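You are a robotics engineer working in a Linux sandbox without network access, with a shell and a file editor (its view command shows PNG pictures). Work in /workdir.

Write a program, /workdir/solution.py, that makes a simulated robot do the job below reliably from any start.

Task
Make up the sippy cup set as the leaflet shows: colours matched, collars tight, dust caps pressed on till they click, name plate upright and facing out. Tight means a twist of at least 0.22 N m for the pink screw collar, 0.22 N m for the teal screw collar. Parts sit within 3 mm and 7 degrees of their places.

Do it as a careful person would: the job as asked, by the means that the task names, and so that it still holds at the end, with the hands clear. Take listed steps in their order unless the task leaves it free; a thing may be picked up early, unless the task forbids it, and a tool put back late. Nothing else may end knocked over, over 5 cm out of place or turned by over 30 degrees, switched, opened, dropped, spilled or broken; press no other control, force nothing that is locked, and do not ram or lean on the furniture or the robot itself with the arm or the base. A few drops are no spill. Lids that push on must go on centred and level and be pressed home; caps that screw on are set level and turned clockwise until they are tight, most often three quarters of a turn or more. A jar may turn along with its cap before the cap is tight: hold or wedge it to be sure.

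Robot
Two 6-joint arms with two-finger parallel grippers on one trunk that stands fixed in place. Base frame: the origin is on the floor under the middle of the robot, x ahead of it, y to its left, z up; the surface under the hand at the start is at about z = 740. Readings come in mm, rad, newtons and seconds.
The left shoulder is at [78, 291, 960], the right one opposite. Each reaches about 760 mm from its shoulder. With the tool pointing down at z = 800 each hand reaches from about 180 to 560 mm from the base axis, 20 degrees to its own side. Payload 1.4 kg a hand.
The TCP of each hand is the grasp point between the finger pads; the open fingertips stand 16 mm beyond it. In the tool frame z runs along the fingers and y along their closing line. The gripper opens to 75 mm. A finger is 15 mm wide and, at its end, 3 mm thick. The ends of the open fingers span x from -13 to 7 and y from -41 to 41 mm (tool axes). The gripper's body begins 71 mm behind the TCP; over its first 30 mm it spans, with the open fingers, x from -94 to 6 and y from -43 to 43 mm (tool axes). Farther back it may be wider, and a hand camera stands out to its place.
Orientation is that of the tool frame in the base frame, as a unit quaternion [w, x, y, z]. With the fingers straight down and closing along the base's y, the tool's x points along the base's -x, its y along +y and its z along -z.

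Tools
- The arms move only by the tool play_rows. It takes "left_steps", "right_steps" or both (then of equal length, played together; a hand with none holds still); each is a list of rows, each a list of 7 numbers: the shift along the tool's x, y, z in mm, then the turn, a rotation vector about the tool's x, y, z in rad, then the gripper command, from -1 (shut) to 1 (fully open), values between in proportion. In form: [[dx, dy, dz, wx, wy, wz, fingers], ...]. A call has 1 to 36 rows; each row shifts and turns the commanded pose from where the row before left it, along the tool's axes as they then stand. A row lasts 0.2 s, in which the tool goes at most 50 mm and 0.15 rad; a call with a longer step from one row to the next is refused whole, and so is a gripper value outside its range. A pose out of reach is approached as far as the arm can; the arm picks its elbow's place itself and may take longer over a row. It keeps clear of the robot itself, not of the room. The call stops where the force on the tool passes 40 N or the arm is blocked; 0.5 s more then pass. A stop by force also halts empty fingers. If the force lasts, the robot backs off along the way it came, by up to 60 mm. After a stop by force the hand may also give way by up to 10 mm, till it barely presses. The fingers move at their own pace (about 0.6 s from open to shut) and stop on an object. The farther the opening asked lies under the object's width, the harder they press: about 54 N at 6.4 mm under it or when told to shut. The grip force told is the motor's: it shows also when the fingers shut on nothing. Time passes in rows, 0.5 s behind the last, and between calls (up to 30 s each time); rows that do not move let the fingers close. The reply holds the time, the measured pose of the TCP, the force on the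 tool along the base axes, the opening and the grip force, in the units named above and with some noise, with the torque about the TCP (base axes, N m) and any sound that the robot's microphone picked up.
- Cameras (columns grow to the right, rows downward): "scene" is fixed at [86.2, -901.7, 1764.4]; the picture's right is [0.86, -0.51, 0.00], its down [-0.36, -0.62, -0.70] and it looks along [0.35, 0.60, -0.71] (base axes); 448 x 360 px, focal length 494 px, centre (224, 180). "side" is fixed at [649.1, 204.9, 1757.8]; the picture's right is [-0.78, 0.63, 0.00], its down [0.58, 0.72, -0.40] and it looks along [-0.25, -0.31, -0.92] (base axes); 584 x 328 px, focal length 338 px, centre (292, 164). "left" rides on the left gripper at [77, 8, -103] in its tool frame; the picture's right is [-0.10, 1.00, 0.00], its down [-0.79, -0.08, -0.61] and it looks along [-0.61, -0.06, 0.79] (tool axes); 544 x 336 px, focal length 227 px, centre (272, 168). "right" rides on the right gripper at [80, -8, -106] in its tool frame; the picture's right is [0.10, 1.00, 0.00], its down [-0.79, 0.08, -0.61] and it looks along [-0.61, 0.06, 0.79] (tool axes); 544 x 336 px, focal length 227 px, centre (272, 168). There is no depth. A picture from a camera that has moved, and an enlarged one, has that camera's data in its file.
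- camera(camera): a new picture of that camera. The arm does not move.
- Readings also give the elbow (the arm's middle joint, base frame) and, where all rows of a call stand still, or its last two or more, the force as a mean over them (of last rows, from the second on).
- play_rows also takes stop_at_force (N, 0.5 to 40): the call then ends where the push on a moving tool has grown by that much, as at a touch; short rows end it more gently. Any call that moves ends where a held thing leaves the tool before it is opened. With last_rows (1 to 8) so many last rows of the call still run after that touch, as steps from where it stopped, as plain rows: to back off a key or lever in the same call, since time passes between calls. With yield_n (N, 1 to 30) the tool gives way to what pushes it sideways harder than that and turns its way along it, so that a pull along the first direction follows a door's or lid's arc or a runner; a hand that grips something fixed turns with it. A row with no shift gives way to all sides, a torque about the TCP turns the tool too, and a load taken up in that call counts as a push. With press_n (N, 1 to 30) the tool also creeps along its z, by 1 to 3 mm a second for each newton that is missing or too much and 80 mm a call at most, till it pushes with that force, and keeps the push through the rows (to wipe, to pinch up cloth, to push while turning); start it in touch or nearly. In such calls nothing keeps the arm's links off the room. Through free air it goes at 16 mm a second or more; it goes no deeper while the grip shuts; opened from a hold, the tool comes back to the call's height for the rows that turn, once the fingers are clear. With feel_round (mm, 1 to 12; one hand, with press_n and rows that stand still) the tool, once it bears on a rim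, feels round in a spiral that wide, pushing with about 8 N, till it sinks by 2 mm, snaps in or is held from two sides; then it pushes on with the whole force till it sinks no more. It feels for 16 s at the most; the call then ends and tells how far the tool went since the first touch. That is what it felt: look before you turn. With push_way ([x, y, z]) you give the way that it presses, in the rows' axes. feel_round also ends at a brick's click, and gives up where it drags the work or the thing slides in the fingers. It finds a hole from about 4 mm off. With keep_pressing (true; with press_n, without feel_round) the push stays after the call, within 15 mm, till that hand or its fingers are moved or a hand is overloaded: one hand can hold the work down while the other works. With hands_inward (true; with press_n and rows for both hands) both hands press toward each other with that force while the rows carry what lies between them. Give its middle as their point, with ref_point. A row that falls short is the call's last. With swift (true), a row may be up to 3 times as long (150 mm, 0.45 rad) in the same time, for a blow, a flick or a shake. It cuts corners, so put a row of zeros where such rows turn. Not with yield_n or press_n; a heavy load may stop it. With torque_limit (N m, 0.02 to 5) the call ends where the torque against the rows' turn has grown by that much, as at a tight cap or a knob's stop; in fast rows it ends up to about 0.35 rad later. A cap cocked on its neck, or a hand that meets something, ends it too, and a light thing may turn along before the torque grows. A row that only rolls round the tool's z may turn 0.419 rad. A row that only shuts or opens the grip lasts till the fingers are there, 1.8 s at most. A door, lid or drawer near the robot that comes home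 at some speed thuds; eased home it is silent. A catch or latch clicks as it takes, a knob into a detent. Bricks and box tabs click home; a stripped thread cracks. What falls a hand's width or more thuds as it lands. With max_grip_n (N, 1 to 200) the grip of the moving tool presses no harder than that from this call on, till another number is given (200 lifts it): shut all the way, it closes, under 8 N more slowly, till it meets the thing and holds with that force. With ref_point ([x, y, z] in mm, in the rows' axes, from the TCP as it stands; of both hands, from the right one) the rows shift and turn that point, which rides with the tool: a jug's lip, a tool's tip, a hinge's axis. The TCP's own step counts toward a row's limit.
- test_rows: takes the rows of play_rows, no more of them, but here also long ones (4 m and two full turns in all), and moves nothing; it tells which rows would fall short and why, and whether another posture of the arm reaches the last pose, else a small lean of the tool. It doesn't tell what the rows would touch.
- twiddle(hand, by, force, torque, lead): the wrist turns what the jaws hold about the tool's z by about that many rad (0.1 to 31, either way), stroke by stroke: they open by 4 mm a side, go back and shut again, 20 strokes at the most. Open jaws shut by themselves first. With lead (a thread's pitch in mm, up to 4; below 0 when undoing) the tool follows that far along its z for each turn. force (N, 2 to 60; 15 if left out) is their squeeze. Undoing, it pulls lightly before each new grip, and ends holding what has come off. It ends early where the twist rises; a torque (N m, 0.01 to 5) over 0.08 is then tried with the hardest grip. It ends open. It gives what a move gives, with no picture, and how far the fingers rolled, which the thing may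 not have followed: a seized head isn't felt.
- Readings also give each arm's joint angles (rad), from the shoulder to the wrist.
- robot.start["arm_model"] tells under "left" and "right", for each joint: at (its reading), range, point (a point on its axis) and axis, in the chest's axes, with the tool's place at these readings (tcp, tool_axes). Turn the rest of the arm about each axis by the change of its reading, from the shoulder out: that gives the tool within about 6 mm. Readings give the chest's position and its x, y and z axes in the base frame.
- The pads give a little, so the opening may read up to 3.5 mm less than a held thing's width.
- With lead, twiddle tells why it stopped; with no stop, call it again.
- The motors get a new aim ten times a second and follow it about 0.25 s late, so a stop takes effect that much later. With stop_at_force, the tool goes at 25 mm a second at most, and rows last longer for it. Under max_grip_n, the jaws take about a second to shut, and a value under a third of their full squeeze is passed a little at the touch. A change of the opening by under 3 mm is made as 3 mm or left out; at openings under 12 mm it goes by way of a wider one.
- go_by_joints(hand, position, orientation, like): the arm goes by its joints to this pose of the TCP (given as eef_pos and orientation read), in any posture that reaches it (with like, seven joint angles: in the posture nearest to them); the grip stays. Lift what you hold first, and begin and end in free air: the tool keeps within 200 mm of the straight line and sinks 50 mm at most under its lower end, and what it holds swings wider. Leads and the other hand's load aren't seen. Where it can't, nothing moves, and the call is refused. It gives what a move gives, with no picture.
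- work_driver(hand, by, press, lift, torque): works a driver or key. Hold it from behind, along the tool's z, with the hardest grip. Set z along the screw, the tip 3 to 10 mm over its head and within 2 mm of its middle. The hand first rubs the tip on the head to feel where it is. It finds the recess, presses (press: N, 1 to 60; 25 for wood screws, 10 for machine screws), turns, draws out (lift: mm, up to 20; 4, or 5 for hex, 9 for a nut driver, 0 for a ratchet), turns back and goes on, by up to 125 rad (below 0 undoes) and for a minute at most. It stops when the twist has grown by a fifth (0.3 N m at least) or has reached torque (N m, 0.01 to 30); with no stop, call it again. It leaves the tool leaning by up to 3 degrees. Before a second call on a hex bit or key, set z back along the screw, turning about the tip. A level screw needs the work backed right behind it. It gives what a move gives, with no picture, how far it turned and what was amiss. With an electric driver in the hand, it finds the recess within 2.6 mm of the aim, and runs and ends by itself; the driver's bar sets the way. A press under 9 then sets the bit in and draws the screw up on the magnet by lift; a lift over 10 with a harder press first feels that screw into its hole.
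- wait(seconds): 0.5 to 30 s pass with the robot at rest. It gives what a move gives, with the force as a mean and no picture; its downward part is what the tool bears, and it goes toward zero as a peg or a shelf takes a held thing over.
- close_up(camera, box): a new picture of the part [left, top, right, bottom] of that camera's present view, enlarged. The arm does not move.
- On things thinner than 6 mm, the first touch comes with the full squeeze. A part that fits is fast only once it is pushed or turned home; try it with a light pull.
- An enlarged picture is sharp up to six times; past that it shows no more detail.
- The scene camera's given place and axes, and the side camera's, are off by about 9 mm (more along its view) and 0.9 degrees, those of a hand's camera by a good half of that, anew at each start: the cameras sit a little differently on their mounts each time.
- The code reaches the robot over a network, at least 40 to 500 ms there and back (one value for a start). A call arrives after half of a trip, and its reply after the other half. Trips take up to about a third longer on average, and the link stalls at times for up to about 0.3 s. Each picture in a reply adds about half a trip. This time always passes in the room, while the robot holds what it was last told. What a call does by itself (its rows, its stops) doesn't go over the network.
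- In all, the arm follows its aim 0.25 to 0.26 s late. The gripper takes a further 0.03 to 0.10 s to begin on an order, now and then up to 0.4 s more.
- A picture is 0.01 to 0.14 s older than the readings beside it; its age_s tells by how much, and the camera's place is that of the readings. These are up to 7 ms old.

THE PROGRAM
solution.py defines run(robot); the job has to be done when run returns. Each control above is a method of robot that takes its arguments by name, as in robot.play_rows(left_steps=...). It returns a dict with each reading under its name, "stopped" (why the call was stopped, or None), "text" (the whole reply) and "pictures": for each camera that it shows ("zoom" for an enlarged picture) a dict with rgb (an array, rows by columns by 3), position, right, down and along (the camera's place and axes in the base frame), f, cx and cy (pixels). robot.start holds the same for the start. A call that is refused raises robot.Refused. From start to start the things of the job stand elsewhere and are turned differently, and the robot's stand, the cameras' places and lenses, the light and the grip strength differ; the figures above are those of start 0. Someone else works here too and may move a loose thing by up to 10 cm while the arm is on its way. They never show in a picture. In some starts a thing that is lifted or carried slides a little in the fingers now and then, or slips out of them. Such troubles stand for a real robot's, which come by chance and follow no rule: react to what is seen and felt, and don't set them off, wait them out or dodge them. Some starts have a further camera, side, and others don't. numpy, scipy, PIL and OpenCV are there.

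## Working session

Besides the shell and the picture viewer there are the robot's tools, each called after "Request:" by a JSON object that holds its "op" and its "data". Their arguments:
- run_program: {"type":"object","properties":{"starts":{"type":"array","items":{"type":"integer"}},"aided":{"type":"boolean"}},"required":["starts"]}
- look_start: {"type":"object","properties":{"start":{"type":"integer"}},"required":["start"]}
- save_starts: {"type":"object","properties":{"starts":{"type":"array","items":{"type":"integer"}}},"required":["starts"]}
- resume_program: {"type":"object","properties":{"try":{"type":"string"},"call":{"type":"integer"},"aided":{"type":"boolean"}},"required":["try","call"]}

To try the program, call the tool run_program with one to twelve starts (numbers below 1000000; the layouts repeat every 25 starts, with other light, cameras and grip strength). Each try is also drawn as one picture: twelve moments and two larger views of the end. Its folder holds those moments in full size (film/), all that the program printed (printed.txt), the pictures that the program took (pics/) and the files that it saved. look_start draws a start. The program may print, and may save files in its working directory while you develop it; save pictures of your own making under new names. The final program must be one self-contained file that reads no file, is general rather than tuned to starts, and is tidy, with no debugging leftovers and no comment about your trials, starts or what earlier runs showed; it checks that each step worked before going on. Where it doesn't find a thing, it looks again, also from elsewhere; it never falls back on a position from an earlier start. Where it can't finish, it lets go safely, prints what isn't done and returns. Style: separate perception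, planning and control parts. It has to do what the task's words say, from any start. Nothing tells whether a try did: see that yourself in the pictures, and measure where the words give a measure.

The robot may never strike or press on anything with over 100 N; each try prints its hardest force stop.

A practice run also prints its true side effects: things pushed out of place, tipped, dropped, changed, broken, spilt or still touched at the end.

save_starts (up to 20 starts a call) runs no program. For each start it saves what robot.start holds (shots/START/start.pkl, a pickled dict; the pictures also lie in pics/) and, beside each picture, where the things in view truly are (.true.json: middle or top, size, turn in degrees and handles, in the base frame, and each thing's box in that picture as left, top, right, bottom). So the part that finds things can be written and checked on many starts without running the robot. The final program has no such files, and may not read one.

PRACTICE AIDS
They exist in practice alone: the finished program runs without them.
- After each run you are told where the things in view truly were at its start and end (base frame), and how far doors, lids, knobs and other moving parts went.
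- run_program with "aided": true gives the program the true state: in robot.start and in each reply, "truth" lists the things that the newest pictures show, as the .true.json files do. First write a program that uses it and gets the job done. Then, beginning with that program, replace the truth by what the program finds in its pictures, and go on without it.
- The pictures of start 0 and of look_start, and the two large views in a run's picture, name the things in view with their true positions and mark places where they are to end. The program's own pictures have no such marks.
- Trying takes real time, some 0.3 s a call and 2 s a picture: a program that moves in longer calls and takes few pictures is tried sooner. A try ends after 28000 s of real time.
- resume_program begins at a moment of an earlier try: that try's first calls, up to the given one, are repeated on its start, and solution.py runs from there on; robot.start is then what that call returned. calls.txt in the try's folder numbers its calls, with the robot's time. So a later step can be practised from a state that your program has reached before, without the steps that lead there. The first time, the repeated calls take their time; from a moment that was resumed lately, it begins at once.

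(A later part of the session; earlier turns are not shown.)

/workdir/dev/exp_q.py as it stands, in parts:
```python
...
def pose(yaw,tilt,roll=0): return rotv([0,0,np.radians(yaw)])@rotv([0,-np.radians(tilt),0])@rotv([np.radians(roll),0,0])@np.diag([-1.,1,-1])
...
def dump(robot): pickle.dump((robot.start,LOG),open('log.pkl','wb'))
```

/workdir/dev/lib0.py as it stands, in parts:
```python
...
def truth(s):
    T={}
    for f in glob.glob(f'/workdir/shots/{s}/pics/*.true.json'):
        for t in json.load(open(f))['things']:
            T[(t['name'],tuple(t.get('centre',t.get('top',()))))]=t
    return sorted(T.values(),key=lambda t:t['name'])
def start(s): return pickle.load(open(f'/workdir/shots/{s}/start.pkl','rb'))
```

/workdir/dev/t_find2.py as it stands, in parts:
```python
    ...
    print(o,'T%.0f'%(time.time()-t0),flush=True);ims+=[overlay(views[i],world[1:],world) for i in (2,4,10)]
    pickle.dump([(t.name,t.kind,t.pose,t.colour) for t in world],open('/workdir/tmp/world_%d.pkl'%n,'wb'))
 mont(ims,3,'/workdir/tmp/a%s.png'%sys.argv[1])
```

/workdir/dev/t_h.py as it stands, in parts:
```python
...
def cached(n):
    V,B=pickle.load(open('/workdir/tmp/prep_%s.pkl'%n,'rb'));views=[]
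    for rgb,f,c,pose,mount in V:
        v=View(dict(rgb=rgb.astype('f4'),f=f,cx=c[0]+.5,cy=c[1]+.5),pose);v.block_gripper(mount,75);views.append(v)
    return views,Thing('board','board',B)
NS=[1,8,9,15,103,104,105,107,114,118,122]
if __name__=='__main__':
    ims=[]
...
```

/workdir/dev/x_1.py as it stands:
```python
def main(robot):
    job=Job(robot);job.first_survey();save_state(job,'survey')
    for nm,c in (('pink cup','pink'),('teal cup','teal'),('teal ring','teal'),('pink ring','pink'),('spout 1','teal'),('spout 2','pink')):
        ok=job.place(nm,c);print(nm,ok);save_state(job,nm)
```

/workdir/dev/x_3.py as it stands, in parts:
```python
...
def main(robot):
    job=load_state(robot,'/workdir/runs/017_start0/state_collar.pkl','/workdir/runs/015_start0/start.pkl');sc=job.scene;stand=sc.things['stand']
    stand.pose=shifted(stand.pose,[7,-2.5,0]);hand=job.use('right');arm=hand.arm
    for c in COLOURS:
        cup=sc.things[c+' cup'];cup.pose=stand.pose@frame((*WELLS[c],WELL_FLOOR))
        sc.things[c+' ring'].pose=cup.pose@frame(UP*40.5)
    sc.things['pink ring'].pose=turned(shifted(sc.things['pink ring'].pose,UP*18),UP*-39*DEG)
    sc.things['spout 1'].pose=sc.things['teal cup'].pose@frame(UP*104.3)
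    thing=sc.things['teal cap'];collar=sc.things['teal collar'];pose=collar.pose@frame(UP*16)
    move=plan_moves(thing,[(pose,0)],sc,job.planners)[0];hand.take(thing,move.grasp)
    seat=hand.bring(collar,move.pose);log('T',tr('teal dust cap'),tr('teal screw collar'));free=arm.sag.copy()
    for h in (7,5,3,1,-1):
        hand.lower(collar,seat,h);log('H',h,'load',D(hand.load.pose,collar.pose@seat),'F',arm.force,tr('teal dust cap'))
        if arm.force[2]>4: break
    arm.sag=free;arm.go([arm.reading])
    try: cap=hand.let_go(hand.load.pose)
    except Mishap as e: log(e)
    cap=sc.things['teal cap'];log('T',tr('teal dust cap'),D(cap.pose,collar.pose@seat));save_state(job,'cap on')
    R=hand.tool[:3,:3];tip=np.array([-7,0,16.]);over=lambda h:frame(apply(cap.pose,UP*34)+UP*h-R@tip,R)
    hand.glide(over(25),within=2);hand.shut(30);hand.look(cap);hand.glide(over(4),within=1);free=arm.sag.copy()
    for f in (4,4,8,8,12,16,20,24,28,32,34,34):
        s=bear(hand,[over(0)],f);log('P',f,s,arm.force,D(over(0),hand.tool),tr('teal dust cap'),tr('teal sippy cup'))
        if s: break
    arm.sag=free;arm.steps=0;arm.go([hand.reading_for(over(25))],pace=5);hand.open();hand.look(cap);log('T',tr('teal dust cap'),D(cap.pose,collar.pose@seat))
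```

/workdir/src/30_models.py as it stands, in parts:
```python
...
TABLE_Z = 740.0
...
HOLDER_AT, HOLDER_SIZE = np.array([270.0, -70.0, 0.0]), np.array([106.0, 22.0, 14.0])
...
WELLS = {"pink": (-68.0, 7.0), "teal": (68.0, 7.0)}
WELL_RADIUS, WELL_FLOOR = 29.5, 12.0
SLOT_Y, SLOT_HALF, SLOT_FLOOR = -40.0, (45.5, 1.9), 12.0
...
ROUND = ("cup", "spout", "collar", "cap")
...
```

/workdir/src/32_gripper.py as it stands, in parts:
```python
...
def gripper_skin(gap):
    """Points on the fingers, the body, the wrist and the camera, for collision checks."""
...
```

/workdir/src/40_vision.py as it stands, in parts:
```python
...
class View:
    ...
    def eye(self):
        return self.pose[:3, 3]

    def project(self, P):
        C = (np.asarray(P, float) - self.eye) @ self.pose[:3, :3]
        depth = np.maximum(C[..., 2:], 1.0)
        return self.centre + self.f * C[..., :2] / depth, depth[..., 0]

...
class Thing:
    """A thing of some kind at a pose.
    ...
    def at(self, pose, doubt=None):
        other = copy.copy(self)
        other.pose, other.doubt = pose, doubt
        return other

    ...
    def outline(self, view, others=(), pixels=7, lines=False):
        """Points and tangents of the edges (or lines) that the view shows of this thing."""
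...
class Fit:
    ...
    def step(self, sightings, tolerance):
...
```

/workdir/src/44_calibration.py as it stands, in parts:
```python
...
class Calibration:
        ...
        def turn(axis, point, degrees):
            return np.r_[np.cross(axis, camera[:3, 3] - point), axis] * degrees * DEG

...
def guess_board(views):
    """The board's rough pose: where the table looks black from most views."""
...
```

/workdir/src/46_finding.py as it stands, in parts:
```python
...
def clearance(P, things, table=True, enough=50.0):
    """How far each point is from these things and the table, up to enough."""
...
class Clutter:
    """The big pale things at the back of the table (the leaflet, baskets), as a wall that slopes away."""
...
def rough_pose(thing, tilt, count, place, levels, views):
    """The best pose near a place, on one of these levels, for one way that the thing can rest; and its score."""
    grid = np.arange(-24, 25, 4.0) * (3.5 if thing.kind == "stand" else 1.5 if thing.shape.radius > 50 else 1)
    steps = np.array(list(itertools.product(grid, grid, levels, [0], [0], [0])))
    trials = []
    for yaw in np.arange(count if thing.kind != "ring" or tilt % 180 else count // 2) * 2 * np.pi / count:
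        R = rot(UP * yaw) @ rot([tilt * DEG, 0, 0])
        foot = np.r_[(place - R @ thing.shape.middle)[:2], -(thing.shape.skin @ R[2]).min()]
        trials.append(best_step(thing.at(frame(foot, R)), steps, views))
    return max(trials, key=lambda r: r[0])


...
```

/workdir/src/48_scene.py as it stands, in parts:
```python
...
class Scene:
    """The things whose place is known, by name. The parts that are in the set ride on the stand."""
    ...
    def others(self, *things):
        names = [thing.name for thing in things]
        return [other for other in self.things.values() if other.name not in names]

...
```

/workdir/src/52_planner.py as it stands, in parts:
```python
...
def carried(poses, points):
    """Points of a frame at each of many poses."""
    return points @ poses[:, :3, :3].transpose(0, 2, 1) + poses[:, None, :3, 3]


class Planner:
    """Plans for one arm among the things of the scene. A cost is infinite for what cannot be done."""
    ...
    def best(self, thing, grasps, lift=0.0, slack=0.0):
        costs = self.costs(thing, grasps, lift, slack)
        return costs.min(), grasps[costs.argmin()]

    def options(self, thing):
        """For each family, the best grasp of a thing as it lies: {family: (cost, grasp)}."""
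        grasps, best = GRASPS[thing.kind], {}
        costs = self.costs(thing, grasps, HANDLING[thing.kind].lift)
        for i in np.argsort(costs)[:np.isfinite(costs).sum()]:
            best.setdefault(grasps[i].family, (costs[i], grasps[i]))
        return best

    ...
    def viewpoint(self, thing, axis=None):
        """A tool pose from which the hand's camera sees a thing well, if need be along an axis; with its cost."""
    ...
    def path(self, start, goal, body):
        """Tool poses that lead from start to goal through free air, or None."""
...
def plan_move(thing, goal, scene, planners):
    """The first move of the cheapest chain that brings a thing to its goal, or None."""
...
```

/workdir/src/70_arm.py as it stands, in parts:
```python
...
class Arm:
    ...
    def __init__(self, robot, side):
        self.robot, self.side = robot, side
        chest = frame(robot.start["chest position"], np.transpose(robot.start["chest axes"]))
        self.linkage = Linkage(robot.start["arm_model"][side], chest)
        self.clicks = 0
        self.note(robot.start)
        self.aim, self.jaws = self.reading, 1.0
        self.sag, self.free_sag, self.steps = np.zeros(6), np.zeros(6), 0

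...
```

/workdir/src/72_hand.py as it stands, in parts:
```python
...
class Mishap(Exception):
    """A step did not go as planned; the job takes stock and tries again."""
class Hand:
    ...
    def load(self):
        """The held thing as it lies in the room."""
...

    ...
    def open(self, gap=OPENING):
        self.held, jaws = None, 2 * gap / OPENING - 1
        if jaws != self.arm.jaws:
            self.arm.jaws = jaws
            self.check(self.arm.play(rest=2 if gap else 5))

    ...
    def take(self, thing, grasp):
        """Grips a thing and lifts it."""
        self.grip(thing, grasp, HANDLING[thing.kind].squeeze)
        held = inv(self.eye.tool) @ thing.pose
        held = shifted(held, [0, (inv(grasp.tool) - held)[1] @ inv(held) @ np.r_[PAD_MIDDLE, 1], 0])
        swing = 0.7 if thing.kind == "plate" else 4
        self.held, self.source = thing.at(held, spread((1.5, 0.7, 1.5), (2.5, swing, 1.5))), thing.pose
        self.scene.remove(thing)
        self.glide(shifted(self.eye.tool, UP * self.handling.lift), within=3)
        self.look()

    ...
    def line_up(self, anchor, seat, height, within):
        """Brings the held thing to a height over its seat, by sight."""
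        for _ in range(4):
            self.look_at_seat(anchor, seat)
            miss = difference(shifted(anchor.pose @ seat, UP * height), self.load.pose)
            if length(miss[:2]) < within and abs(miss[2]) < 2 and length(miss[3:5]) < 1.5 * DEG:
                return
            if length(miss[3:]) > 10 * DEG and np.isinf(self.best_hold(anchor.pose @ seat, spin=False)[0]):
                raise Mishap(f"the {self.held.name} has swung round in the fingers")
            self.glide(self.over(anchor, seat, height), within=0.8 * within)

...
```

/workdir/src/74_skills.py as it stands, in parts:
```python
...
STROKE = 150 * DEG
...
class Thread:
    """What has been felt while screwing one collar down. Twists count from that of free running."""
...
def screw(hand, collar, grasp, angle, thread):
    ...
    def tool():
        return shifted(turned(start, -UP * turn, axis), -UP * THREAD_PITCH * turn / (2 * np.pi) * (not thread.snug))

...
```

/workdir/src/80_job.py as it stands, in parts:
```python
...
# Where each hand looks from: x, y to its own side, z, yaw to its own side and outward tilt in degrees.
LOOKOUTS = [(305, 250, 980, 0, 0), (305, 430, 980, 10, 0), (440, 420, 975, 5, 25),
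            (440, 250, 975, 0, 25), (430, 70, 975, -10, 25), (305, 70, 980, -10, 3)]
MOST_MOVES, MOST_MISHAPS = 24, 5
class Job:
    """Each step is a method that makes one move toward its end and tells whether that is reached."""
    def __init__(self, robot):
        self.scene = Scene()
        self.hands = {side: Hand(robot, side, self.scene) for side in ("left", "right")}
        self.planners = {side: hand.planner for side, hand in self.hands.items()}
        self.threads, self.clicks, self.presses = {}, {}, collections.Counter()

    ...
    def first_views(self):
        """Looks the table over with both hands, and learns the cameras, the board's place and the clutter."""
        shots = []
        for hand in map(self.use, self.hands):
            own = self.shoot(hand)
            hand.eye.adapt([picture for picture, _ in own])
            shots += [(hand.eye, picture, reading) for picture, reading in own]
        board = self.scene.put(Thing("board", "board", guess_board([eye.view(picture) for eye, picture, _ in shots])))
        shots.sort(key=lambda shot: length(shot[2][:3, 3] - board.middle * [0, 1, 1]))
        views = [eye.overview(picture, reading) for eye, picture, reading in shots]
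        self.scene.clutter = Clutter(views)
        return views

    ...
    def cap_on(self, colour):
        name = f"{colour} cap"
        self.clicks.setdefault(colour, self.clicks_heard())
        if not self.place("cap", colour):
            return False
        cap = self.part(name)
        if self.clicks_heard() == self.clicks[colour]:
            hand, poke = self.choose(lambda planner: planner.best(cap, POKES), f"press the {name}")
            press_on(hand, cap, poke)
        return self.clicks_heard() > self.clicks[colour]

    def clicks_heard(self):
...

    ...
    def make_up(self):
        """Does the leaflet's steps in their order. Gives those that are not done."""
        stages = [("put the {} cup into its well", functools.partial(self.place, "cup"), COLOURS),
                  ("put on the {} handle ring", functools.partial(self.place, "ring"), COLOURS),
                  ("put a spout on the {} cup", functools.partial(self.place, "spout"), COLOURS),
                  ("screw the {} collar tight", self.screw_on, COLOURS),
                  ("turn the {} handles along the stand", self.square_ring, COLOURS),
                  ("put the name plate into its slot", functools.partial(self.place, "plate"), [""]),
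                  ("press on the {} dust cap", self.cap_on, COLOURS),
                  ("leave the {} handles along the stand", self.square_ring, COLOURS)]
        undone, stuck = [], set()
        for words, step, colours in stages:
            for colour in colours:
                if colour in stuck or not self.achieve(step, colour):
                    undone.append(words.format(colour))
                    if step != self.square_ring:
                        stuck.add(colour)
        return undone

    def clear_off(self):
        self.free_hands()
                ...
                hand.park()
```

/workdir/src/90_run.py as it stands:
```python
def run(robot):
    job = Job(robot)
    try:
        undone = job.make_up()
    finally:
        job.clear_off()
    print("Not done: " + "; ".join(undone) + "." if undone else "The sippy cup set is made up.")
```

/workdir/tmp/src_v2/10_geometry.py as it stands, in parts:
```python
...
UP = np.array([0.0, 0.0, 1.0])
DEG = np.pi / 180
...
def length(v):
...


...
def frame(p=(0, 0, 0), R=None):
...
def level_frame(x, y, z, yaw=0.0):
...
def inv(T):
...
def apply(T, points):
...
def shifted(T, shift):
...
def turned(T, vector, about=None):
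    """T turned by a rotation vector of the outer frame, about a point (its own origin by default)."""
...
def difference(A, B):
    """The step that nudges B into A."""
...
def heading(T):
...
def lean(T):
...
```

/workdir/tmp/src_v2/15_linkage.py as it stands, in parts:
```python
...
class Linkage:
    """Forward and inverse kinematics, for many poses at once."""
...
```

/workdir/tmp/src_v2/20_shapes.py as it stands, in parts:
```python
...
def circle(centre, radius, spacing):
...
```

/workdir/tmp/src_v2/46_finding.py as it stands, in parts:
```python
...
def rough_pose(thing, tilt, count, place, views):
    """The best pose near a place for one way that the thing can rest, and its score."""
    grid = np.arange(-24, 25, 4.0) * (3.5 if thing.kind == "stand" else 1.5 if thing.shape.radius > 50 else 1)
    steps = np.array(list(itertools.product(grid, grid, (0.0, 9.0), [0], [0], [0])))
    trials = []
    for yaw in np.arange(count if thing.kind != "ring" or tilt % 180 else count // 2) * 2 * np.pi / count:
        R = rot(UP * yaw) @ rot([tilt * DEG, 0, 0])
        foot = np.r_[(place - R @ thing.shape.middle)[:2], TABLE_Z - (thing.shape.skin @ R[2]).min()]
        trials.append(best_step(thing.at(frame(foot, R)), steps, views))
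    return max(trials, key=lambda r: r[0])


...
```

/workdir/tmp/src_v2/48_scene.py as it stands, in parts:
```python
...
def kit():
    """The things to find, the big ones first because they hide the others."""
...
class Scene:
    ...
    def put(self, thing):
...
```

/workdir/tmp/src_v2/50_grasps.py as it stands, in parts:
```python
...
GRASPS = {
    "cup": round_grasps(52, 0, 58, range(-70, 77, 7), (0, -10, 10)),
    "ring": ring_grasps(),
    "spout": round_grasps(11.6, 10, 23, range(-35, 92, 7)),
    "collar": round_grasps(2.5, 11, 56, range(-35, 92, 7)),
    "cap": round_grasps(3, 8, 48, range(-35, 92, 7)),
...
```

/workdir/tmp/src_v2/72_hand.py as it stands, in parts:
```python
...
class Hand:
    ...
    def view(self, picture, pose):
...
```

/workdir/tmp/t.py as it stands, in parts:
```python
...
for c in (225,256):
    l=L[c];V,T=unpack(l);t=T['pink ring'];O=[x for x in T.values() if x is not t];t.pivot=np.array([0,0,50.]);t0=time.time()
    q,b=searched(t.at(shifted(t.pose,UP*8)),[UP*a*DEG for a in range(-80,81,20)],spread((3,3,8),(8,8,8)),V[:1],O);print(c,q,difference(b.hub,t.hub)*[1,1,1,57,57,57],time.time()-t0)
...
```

```bash
cd /workdir && python3 - <<'EOF'
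def sub(p,a,b):
    s=open(p).read();assert a in s,(p,a);open(p,'w').write(s.replace(a,b))
sub('src/72_hand.py','''(inv(grasp.tool) - held)[1] @ inv(held) @ np.r_[PAD_MIDDLE, 1], 0])''','''-apply(held @ grasp.tool, PAD_MIDDLE)[1], 0])''')
sub('src/72_hand.py','rest=2 if gap else 5','rest=2')
sub('src/72_hand.py','''            if length(miss[:2]) < within and abs(miss[2]) < 2 and length(miss[3:5]) < 1.5 * DEG:
                return
            if length(miss[3:]) > 10 * DEG and''','''            askew = length(miss[3:5] if self.held.kind in ROUND else miss[3:])
            if length(miss[:2]) < within and abs(miss[2]) < 2 and askew < 1.5 * DEG:
                return
            if askew > 10 * DEG and''')
sub('src/74_skills.py',' * (not thread.snug))',')')
sub('src/80_job.py','''self.threads, self.clicks, self.presses = {}, {}, collections.Counter()''','self.threads, self.clicks = {}, {}')
sub('src/80_job.py','''        return self.clicks_heard() > self.clicks[colour]
''','''        if self.clicks_heard() == self.clicks[colour]:
            del self.scene.riders[name]
            raise Mishap(f"the {name} did not click")
        return True
''')
sub('src/80_job.py','''LOOKOUTS = [(305, 250, 980, 0, 0), (305, 430, 980, 10, 0), (440, 420, 975, 5, 25),
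            (440, 250, 975, 0, 25), (430, 70, 975, -10, 25), (305, 70, 980, -10, 3)]''','''LOOKOUTS = [(305, 250, 980, 0, 0), (305, 430, 980, 10, 0), (305, 70, 980, -10, 3),
            (440, 250, 975, 0, 25), (430, 70, 975, -10, 25), (440, 420, 975, 5, 25)]''')
sub('src/80_job.py','''        board = self.scene.put(Thing("board", "board", guess_board([eye.view(picture) for eye, picture, _ in shots])))
        shots.sort(key=lambda shot: length(shot[2][:3, 3] - board.middle * [0, 1, 1]))
''','''        self.scene.put(Thing("board", "board", guess_board([eye.view(picture) for eye, picture, _ in shots])))
''')
EOF
cat > dev/x_dbg.py <<'EOF'
import pickle,time,traceback,os,sys
np.set_printoptions(precision=1,suppress=True,linewidth=200,legacy="1.25")
LOGF=open('log.txt','w');PICS=[];CALLS=[0];TRUTH={};Q={}
def log(*a): print('[%d]'%CALLS[0],*a,file=LOGF,flush=True)
class Spy:
    def __init__(s,r): s.r=r;s.start=r.start;s.Refused=r.Refused
    def __getattr__(s,n):
        f=getattr(s.r,n)
        def g(**k):
            CALLS[0]+=1;o=f(**k)
            for t in o.get('truth') or []: TRUTH[t['name']+(str(round(t['centre'][1]/60)) if 'spout' in t['name'] or 'block' in t['name'] else '')]=t
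            if n not in('camera','close_up'):
                sd='left' if 'left_steps' in k else 'right';Q['clock']=o['clock']
                extra=[l for l in o['text'].split('\n') if l and not l.startswith(('clock','left_','right_','chest','truth','left joints','right joints'))]
                log('   ',n,sd[0],len(k.get(sd+'_steps',[])),{a:b for a,b in k.items() if 'steps' not in a} or '',np.array(o[sd+'_eef_pos']),'F',np.array(o[sd+'_contact_force']),'M',o[sd+'_moment'],'gap',o[sd+'_finger_gap'],o[sd+'_grip_force'],o['stopped'] or '',' '.join(extra)[:400])
            return o
        return g
def _draw(im,view,P,col):
    for u in view.project(P)[0]:
        if abs(u).max()<5000: cv2.circle(im,(int(u[0]*16),int(u[1]*16)),14,col,-1,cv2.LINE_AA,4)
def snap(view,things,others,label):
    im=np.clip(view.rgb,0,255).astype('u1')
    for t,c in zip(things,((255,255,0),(255,0,0),(0,255,0),(0,255,0))):
        if t: _draw(im,view,t.outline(view,others,9)[0],c)
    cv2.putText(im,'%d %s'%(CALLS[0],label),(4,16),0,.5,(0,255,255),1);os.makedirs('dbg',exist_ok=True);cv2.imwrite('dbg/%04d.jpg'%CALLS[0],im[:,:,::-1])
def D(A,B): return difference(A,B)*[1,1,1,57.3,57.3,57.3]
def pack(v): return (cv2.imencode('.png',np.clip(v.rgb,0,255).astype('u1'))[1],v.f,v.centre,v.pose)
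def things_of(sc): return [(t.name,t.kind,t.pose,t.doubt,t.colour) for t in sc.others()]
_track=track
def track(thing,steps,views,*a):
    p=thing.pose;r=_track(thing,steps,views,*a);Q['stand' if len(views)==1 else 'target']=(round(r[0],2),D(thing.pose,p));return r
_th=track_held
def track_held(*a):
    r=_th(*a);Q['held']=round(r[0],2);return r
_cu=Eye.close_up
def close_up(self,view,P):
    z=_cu(self,view,P);Q['views']=[z,view];return z
Eye.close_up=close_up
_look=Eye.look
def look(self,target=None,held=None,steps=(),spot=None):
    t0=self.tool;p0=target and target.pose;h0=held and held.pose;before=things_of(self.scene)
    for k in('stand','target','held'): Q.pop(k,None)
    ok=_look(self,target,held,steps,spot);views=Q['views'];load=held and held.at(self.tool@held.pose)
    s=Q.get('stand');t=Q.get('target')
    log('look',self.arm.side[0],'' if ok else 'FAIL','dtool',D(self.tool,t0)[:3],*(('|',target.name,t[0],t[1],target.pose[:3,3]) if t else ()),*(('| stand',s[0],s[1][[0,1,5]]) if s else ()),*(('| held',Q['held'],D(held.pose,h0)) if held else ()))
    snap(views[0],[target,load],self.scene.others()+([load] if load else []),'%s %s'%(target and target.name,t and t[0]))
    PICS.append(dict(call=CALLS[0],views=[pack(v) for v in views],mount=self.calibration.mount,gap=self.arm.gap,target=target and target.name,held=held and (held.name,held.kind,held.pose,held.colour,h0,held.doubt),things=things_of(self.scene),before=before,p0=p0))
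    return ok
Eye.look=look
def _wrap(cls,name,fmt):
    f=cls[name] if isinstance(cls,dict) else getattr(cls,name)
    def g(*a,**k):
        log('>',name,fmt(*a))
        try: return f(*a,**k)
        except Mishap as e: log('! ',name,e);raise
    if isinstance(cls,dict): cls[name]=g
    else: setattr(cls,name,g)
_wrap(Hand,'approach',lambda s,t,g:(s.side,t.name,g.family,t.pose[:3,3],round(lean(t.pose)/DEG)))
_wrap(Hand,'line_up',lambda s,a,seat,h,w:(h,w))
_wrap(Hand,'lower',lambda s,a,seat,h,*f:(h,f,'miss',D(shifted(a.pose@seat,UP*h),s.load.pose)))
_wrap(Hand,'set_down',lambda s,a,seat:(a.name,(a.pose@seat)[:3,3]))
_wrap(Hand,'withdraw',lambda s:s.side if s.grasp else '-')
_wrap(Hand,'travel',lambda s,T,*a:(s.side,T[:3,3]))
_wrap(Job,'survey',lambda s:'')
_wrap(Job,'inspect',lambda s,t,*a:t.name)
_wrap(globals(),'screw',lambda h,c,g,a,t:(c.name,g.family,round(a/DEG),round(t.angle/DEG)))
_wrap(globals(),'swivel',lambda h,c,g,a:(c.name,g.family,round(a/DEG)))
_wrap(globals(),'press_on',lambda h,c,g:(c.name,g.family))
_note=Thread.note
def note(self,step,twist):
    _note(self,step,twist);log('twist',round(self.angle/DEG),'%.2f'%twist,'run %.2f'%np.median(self.running),'snug'*self.snug,'TIGHT'*bool(self.tight))
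Thread.note=note
_sits=sits
def sits(t,p):
    r=_sits(t,p)
    if length((t.pose-p)[:3,3])<40: log('sits',t.name,r,D(t.pose,p))
    return r
_find=Scene.find
def find(self,thing,views):
    was=self.things.get(thing.name);was=was and was.pose;_find(self,thing,views);t=self.things.get(thing.name)
    if was is None or t is None or length((was-t.pose)[:3,3])>3: log('find',thing.name,t and t.pose[:3,3],t and round(lean(t.pose)/DEG),'was',None if was is None else was[:3,3])
Scene.find=find
_stock=Scene.take_stock
def take_stock(self,views):
    pickle.dump(([(*pack(v),v.mount) for v in views],things_of(self),self.riders,self.clutter.outside),open('survey_%d.pkl'%CALLS[0],'wb'));_stock(self,views)
Scene.take_stock=take_stock
_ach=Job.achieve
def achieve(self,step,*a):
    nm=(step.args[0] if hasattr(step,'args') else step.__name__)+' '+a[0]
    if SKIP:
        if SKIP[0]==nm: SKIP.pop()
        return True
    log('STEP',nm);r=_ach(self,step,*a);log('DONE' if r else 'FAILED',nm,'clock',Q.get('clock'));save_state(self,nm);return r
Job.achieve=achieve;SKIP=[]
_fh=Job.free_hands
def free_hands(self):
    e=sys.exc_info()[1]
    if e: log('MISHAP',e)
    _fh(self)
Job.free_hands=free_hands
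def save_state(job,tag):
    S=dict(things=things_of(job.scene),riders=job.scene.riders,clutter=job.scene.clutter.outside,call=CALLS[0],hands={},tag=tag)
    for s,h in job.hands.items():
        c=h.eye.calibration;S['hands'][s]=dict(balance=h.eye.balance,told=c.told_mount,mount=c.mount,sights=c.sights,solver=c.solver,weights=getattr(c,'weights',None),fix=h.eye.fix,aim=h.arm.aim,sag=h.arm.sag,jaws=h.arm.jaws,parked=h.parked)
    pickle.dump(S,open('state_%d.pkl'%CALLS[0],'wb'))
def restore(job,S):
    job.scene.things={a[0]:Thing(*a) for a in S['things']};job.scene.clutter.outside=S['clutter'];job.scene.riders=S['riders']
    for s,h in job.hands.items():
        d=S['hands'][s];c=h.eye.calibration;h.eye.balance=d['balance'];c.told_mount=d['told'];c.mount=d['mount'];c.sights=d['sights'];c.solver=d['solver'];c.weights=d['weights'];h.eye.fix=d['fix'];h.arm.aim=d['aim'];h.arm.jaws=d['jaws'];h.arm.sag=d['sag'];h.parked=d['parked']
def load_state(robot,run,call):
    S=pickle.load(open(f'/workdir/runs/{run}/state_{call}.pkl','rb'));now=robot.start;robot.start=st=pickle.load(open(f'/workdir/runs/{run}/start.pkl','rb'));job=Job(robot);robot.start=now
    pickle.dump(st,open('start.pkl','wb'));restore(job,S);CALLS[0]=S['call'];SKIP.append(S['tag']);o=robot.wait(seconds=0.5)
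    for h in job.hands.values(): h.arm.note(o)
    return job
_run=run
def main(robot): _run(robot)
def resume(robot,run,call):
    job=load_state(robot,run,call);print(job.make_up());job.clear_off()
def run(robot):
    robot=Spy(robot);t0=time.time()
    if 'arm_model' in robot.start: pickle.dump(robot.start,open('start.pkl','wb'))
    try: main(robot)
    except Exception: log(traceback.format_exc());print(traceback.format_exc()[-600:])
    pickle.dump(PICS,open('looks.pkl','wb'));log('T',time.time()-t0,'cpu',time.process_time())
def tr(n):
    t=TRUTH.get(n);return t and (t['centre'],t['yaw'],t['tilt'])
EOF
cat > dev/t_plan.py <<'EOF'
from t_h import *
st=start(0);chest=frame(st['chest position'],np.array(st['chest axes']).T)
def world(n):
    views,board=cached(n);sc=Scene();sc.clutter=Clutter(views)
    sc.things={a[0]:Thing(*a) for a in pickle.load(open('/workdir/tmp/world_%d.pkl'%n,'rb'))}
    if 'plate' not in sc.things: sc.put(Thing('plate','plate',board.pose@frame(HOLDER_AT),colour='purple'))
    return sc
def dry(sc):
    PL={s:Planner(Linkage(st['arm_model'][s],chest),sc) for s in('left','right')};S=sc.things['stand'].pose;o='';t0=time.time()
    for nm in ['teal cup','pink cup','teal ring','pink ring','teal spout','pink spout','teal collar','pink collar','plate','teal cap','pink cap']:
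        if nm not in sc.things: o+=' | %s MISSING'%nm;continue
        t=sc.things[nm];k=t.kind
        g=S@frame((0,SLOT_Y,SLOT_FLOOR)) if k=='plate' else S@frame((*WELLS[nm[:4]],WELL_FLOOR+{'cup':0,'ring':40.5,'spout':104.3,'collar':105.5,'cap':116}[k]))
        o+=' | '+nm[0]+nm[5:8]+' '
        for i in range(4):
            m=plan_move(t,g,sc,PL)
            if m is None: o+='NONE';break
            f=m.grasp.family;o+=m.side[0]+str(f[1])+('s%d'%f[2] if f[2] else '')+('R' if f[3] else '')+('' if m.final else ',');t.pose=m.pose
            if m.final: break
        t.pose=g
        if k=='collar':
            c,(gr,a)=PL['right'].turn(t,-STROKE);o+=' T%.0f/%s c%.0f'%(-a/DEG,gr and gr.family[1],c);t.pose=shifted(g,-5.5*UP)
            r=sc.things.get(nm[:4]+' ring')
            if r:
                p=r.pose;w=[]
                for a in(-85,-45,-10,45,85):
                    r.pose=turned(p,-UP*a*DEG);c,(gr,b)=PL['right'].turn(r,a*DEG);w.append('%.0f'%(b/DEG))
                r.pose=p;o+=' R'+'/'.join(w)+' v%.0f'%PL['right'].viewpoint(r)[0]
        if k=='cap': c,gr=PL['right'].best(t,POKES);o+=' P%s c%.0f'%(gr.family[1],c)
        if k=='plate': o+=' v%.0f'%PL['right'].viewpoint(t,t.pose[:3,1])[0]
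    return o+' T%.0f'%(time.time()-t0)
if __name__=='__main__':
    for n in NS[int(sys.argv[1])::2]: print(n,dry(world(n)),flush=True)
EOF
cat > dev/t_find3.py <<'EOF'
from t_h import *
NM={'stand':'stand','block':'block','cup':'sippy cup','ring':'ring','spout':'spout','collar':'collar','cap':'dust cap','plate':'plate'}
def compare(sc,n):
    T=truth(n%25);b=[t['centre'] for t in T if 'board' in t['name']] or [[493,-125]]
    W=level_frame(*b[0][:2],749,-90*DEG)@inv(sc.things['board'].pose);o=''
    for th in kit():
        k,c=th.kind,th.colour
        if th.name not in sc.things: o+=f' | {th.name} NONE';continue
        t=sc.things[th.name];m=apply(W,apply(t.pose,[0,0,27]) if k=='ring' else t.middle)
        e=min(((length(m-x['centre']),x.get('tilt',0)) for x in T if NM[k] in x['name'] and 'leaf' not in x['name'] and (c[-4:] not in('pink','teal') or c[-4:] in x['name'])),default=(-1,0))
        if e[0]>3 or abs(lean(t.pose)/DEG-e[1])>5: o+=f' | {th.name} e{e[0]:.0f} t{lean(t.pose)/DEG:.0f}/{e[1]}'
    return o+' plate %s'%(round(heading(sc.things['plate'].pose)/DEG) if 'plate' in sc.things else None)
if __name__=='__main__':
  for n in NS[int(sys.argv[1])::2]:
    views,board=cached(n);t0=time.time();sc=Scene();sc.put(board);sc.clutter=Clutter(views);sc.take_stock(views)
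    print(n,compare(sc,n),'T%.0f'%(time.time()-t0),flush=True)
    pickle.dump([(t.name,t.kind,t.pose,t.doubt,t.colour) for t in sc.others()],open('/workdir/tmp/world_%d.pkl'%n,'wb'))
EOF
export OMP_NUM_THREADS=1 OPENBLAS_NUM_THREADS=1; cd dev; (python3 t_find3.py 0 && python3 t_plan.py 0) > ../tmp/o0.txt 2>&1 & cd /workdir/dev; (python3 t_find3.py 1 && python3 t_plan.py 1) > ../tmp/o1.txt 2>&1; wait; cat ../tmp/o0.txt ../tmp/o1.txt
```

```text
1  | teal cup NONE | pink cup e4 t3/0 | teal ring e11 t3/0 | pink cap e171 t4/0 | pink spout NONE plate -91 T25
9  | teal cup e9 t93/90 | pink cup e7 t2/0 | pink spout e212 t19/0 plate -88 T23
103  | teal cup NONE | pink cup NONE | pink spout NONE | plate e4 t3/0 plate -90 T26
105  | teal cup NONE | pink cup NONE | teal cap e4 t8/0 plate -89 T30
114  | teal cup NONE | teal ring e6 t2/0 | pink cap NONE | pink spout NONE plate -91 T27
122  | pink spout NONE plate -90 T24
1  | teal cup MISSING | pcup r35 | trin r28 | prin l0,r28 | tspo NONE | pink spout MISSING | tcol r28 T150/28 c3 R-85/-45/-10/45/85 v2 | pcol r28 T141/28 c4 R-85/-45/-10/45/85 v2 | p r20 v3 | tcap r21 P28 c1 | pcap r21 P35 c1 T26
9  | tcup l130,r56 | pcup r42 | trin r28 | prin l28,r28 | tspo NONE | pspo NONE | tcol r28 T131/35 c4 R-85/-45/-10/45/85 v2 | pcol r28 T122/28 c5 R-85/-45/-10/45/85 v2 | p r20 v3 | tcap r28 P28 c1 | pcap r49 P35 c1 T36
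103  | teal cup MISSING | pink cup MISSING | trin r42 | prin l42 | tspo NONE | pink spout MISSING | tcol r28 T131/28 c4 R-85/-45/-10/45/85 v2 | pcol r35 T103/35 c6 R-85/-45/-10/45/85 v2 | p r20 v3 | tcap r28 P28 c1 | pcap l49 P35 c1 T16
105  | teal cup MISSING | pink cup MISSING | trin r35 | prin l80R | tspo NONE | pspo NONE | tcol r28 T131/28 c4 R-85/-45/-10/45/85 v2 | pcol r28 T112/35 c6 R-85/-45/-10/45/85 v2 | p r20 v3 | tcap r28 P28 c1 | pcap l49 P35 c1 T24
114  | teal cup MISSING | pcup r28 | trin r28 | prin l56 | tspo NONE | pink spout MISSING | tcol r28 T150/28 c3 R-85/-45/-10/45/85 v2 | pcol r28 T141/28 c3 R-85/-45/-10/45/85 v2 | p r20 v3 | tcap r28 P28 c1 | pink cap MISSING T18
122  | tcup r28 | pcup r28 | trin r28 | prin r49s12 | tspo NONE | pink spout MISSING | tcol r28 T150/21 c2 R-85/-45/-10/45/85 v2 | pcol r28 T150/14 c2 R-85/-45/-10/45/85 v2 | p r20 v3 | tcap r28 P28 c1 | pcap r28 P28 c1 T25
8  plate -88 T25
15  | pink cup e3 t0/0 | plate NONE plate None T31
104  | block 2 e150 t2/0 | teal cup NONE | pink cup NONE | pink ring NONE plate -92 T28
107  plate -88 T25
118  | teal cup NONE | pink cap e188 t11/0 | pink spout NONE plate -90 T27
8  | tcup r28 | pcup r28 | trin r28 | prin r35 | tspo NONE | pspo NONE | tcol r28 T150/7 c2 R-85/-45/-10/45/85 v2 | pcol r28 T150/14 c2 R-85/-45/-10/45/85 v2 | p r20 v5 | tcap r28 P28 c1 | pcap r28 P28 c1 T14
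15  | tcup r28 | pcup r28 | trin r28 | prin r28 | tspo NONE | pspo NONE | tcol r28 T150/14 c2 R-85/-45/-10/45/85 v2 | pcol r28 T150/7 c2 R-85/-45/-10/45/85 v2 | p r20 v3 | tcap r28 P28 c1 | pcap r28 P28 c1 T34
104  | teal cup MISSING | pink cup MISSING | trin r28 | pink ring MISSING | tspo NONE | pspo NONE | tcol r28 T131/28 c4 R-85/-45/-10/45/85 v2 | pcol r28 T131/28 c4 | p r20 v3 | tcap r28 P28 c1 | pcap r28 P28 c1 T7
107  | tcup r28 | pcup r28 | trin r28 | prin l28,r28 | tspo NONE | pspo NONE | tcol r28 T150/21 c2 R-85/-45/-10/45/85 v2 | pcol r28 T150/14 c2 R-85/-45/-10/45/85 v2 | p r20 v3 | tcap r14 P28 c1 | pcap r28 P28 c1 T25
118  | teal cup MISSING | pcup r28 | trin r28 | prin r28 | tspo NONE | pink spout MISSING | tcol r28 T141/28 c4 R-85/-45/-10/45/85 v2 | pcol r28 T150/14 c2 R-85/-45/-10/45/85 v2 | p r20 v3 | tcap r28 P28 c1 | pcap r28 P28 c1 T12
```

```bash
cd /workdir && python3 - <<'EOF'
def sub(p,a,b):
    s=open(p).read();assert a in s,(p,a);open(p,'w').write(s.replace(a,b))
sub('src/46_finding.py','itertools.product(grid, grid, levels, [0]','itertools.product(grid, grid, np.subtract(levels, TABLE_Z), [0]')
sub('src/46_finding.py','[:2], -(thing.shape.skin @ R[2]).min()]','[:2], TABLE_Z - (thing.shape.skin @ R[2]).min()]')
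EOF
export OMP_NUM_THREADS=1 OPENBLAS_NUM_THREADS=1; cd dev; python3 t_find3.py 0  > ../tmp/o0.txt 2>&1 & cd /workdir/dev; python3 t_find3.py 1 > ../tmp/o1.txt 2>&1; wait; cat ../tmp/o0.txt ../tmp/o1.txt
cat > /tmp/d.py <<'EOF'
import sys;sys.path.insert(0,'/workdir/dev')
from t_plan import *
sc=world(107);P=Planner(Linkage(st['arm_model']['right'],chest),sc);L=Planner(Linkage(st['arm_model']['left'],chest),sc);t=sc.things['teal spout'];print(t.pose[:3,3],len(P.options(t)),len(L.options(t)))
g=sc.things['stand'].pose@frame((68,7,116.3));print(len(P.options(t.at(g))))
G=GRASPS['spout'];tools=t.pose@np.array([g.tool for g in G]);print(np.sort(clearance(carried(tools,gripper_skin(43)),[t],False,5).min(1))[::200])
EOF
python3 /tmp/d.py
```

```text
1  plate -91 T32
9  | block 2 e307 t0/0 | pink cap e1 t5/0 plate -88 T33
103  | plate e4 t3/0 plate -90 T35
105  | stand e5 t0/0 | teal cap e3 t11/0 plate -89 T39
114  | block 2 e308 t0/0 | teal cap e3 t11/0 plate -91 T32
122  plate -90 T31
8  plate -88 T33
15  | plate NONE plate None T41
104  | block 2 e150 t2/0 plate -92 T33
107  plate -88 T32
118  plate -90 T33
[582.79 197.7  742.4 ] 0 0
0
[-1 -1 -1 -1  0  0  0  0  2  2  2  2]
```

```bash
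cd /workdir; wc -l src/*.py dev/*.py
```

```text
    13 src/00_head.py
   105 src/10_geometry.py
    79 src/15_linkage.py
   170 src/20_shapes.py
    60 src/30_models.py
    59 src/32_gripper.py
   340 src/40_vision.py
   130 src/44_calibration.py
   183 src/46_finding.py
    70 src/47_tracking.py
    84 src/48_scene.py
    78 src/49_eye.py
    77 src/50_grasps.py
   212 src/52_planner.py
    75 src/70_arm.py
   208 src/72_hand.py
    79 src/74_skills.py
   229 src/80_job.py
     7 src/90_run.py
     5 dev/S.py
     7 dev/build.py
    24 dev/cal0.py
    73 dev/cal1.py
    30 dev/cal2.py
    33 dev/cal3.py
    54 dev/cal4.py
    29 dev/exp_base.py
    29 dev/exp_q.py
    80 dev/fing.py
    50 dev/kin0.py
     8 dev/lib0.py
     9 dev/lk.py
    23 dev/meas0.py
    64 dev/meas1.py
    15 dev/mont.py
     9 dev/plot.py
     6 dev/show.py
     8 dev/st.py
    12 dev/t_d.py
    24 dev/t_find.py
    21 dev/t_find2.py
    17 dev/t_find3.py
    19 dev/t_h.py
    28 dev/t_lock.py
    33 dev/t_plan.py
     4 dev/t_prep.py
    15 dev/util.py
     4 dev/x_1.py
    46 dev/x_2.py
    30 dev/x_3.py
    24 dev/x_4.py
   126 dev/x_dbg.py
    25 dev/x_survey.py
  3242 total
```

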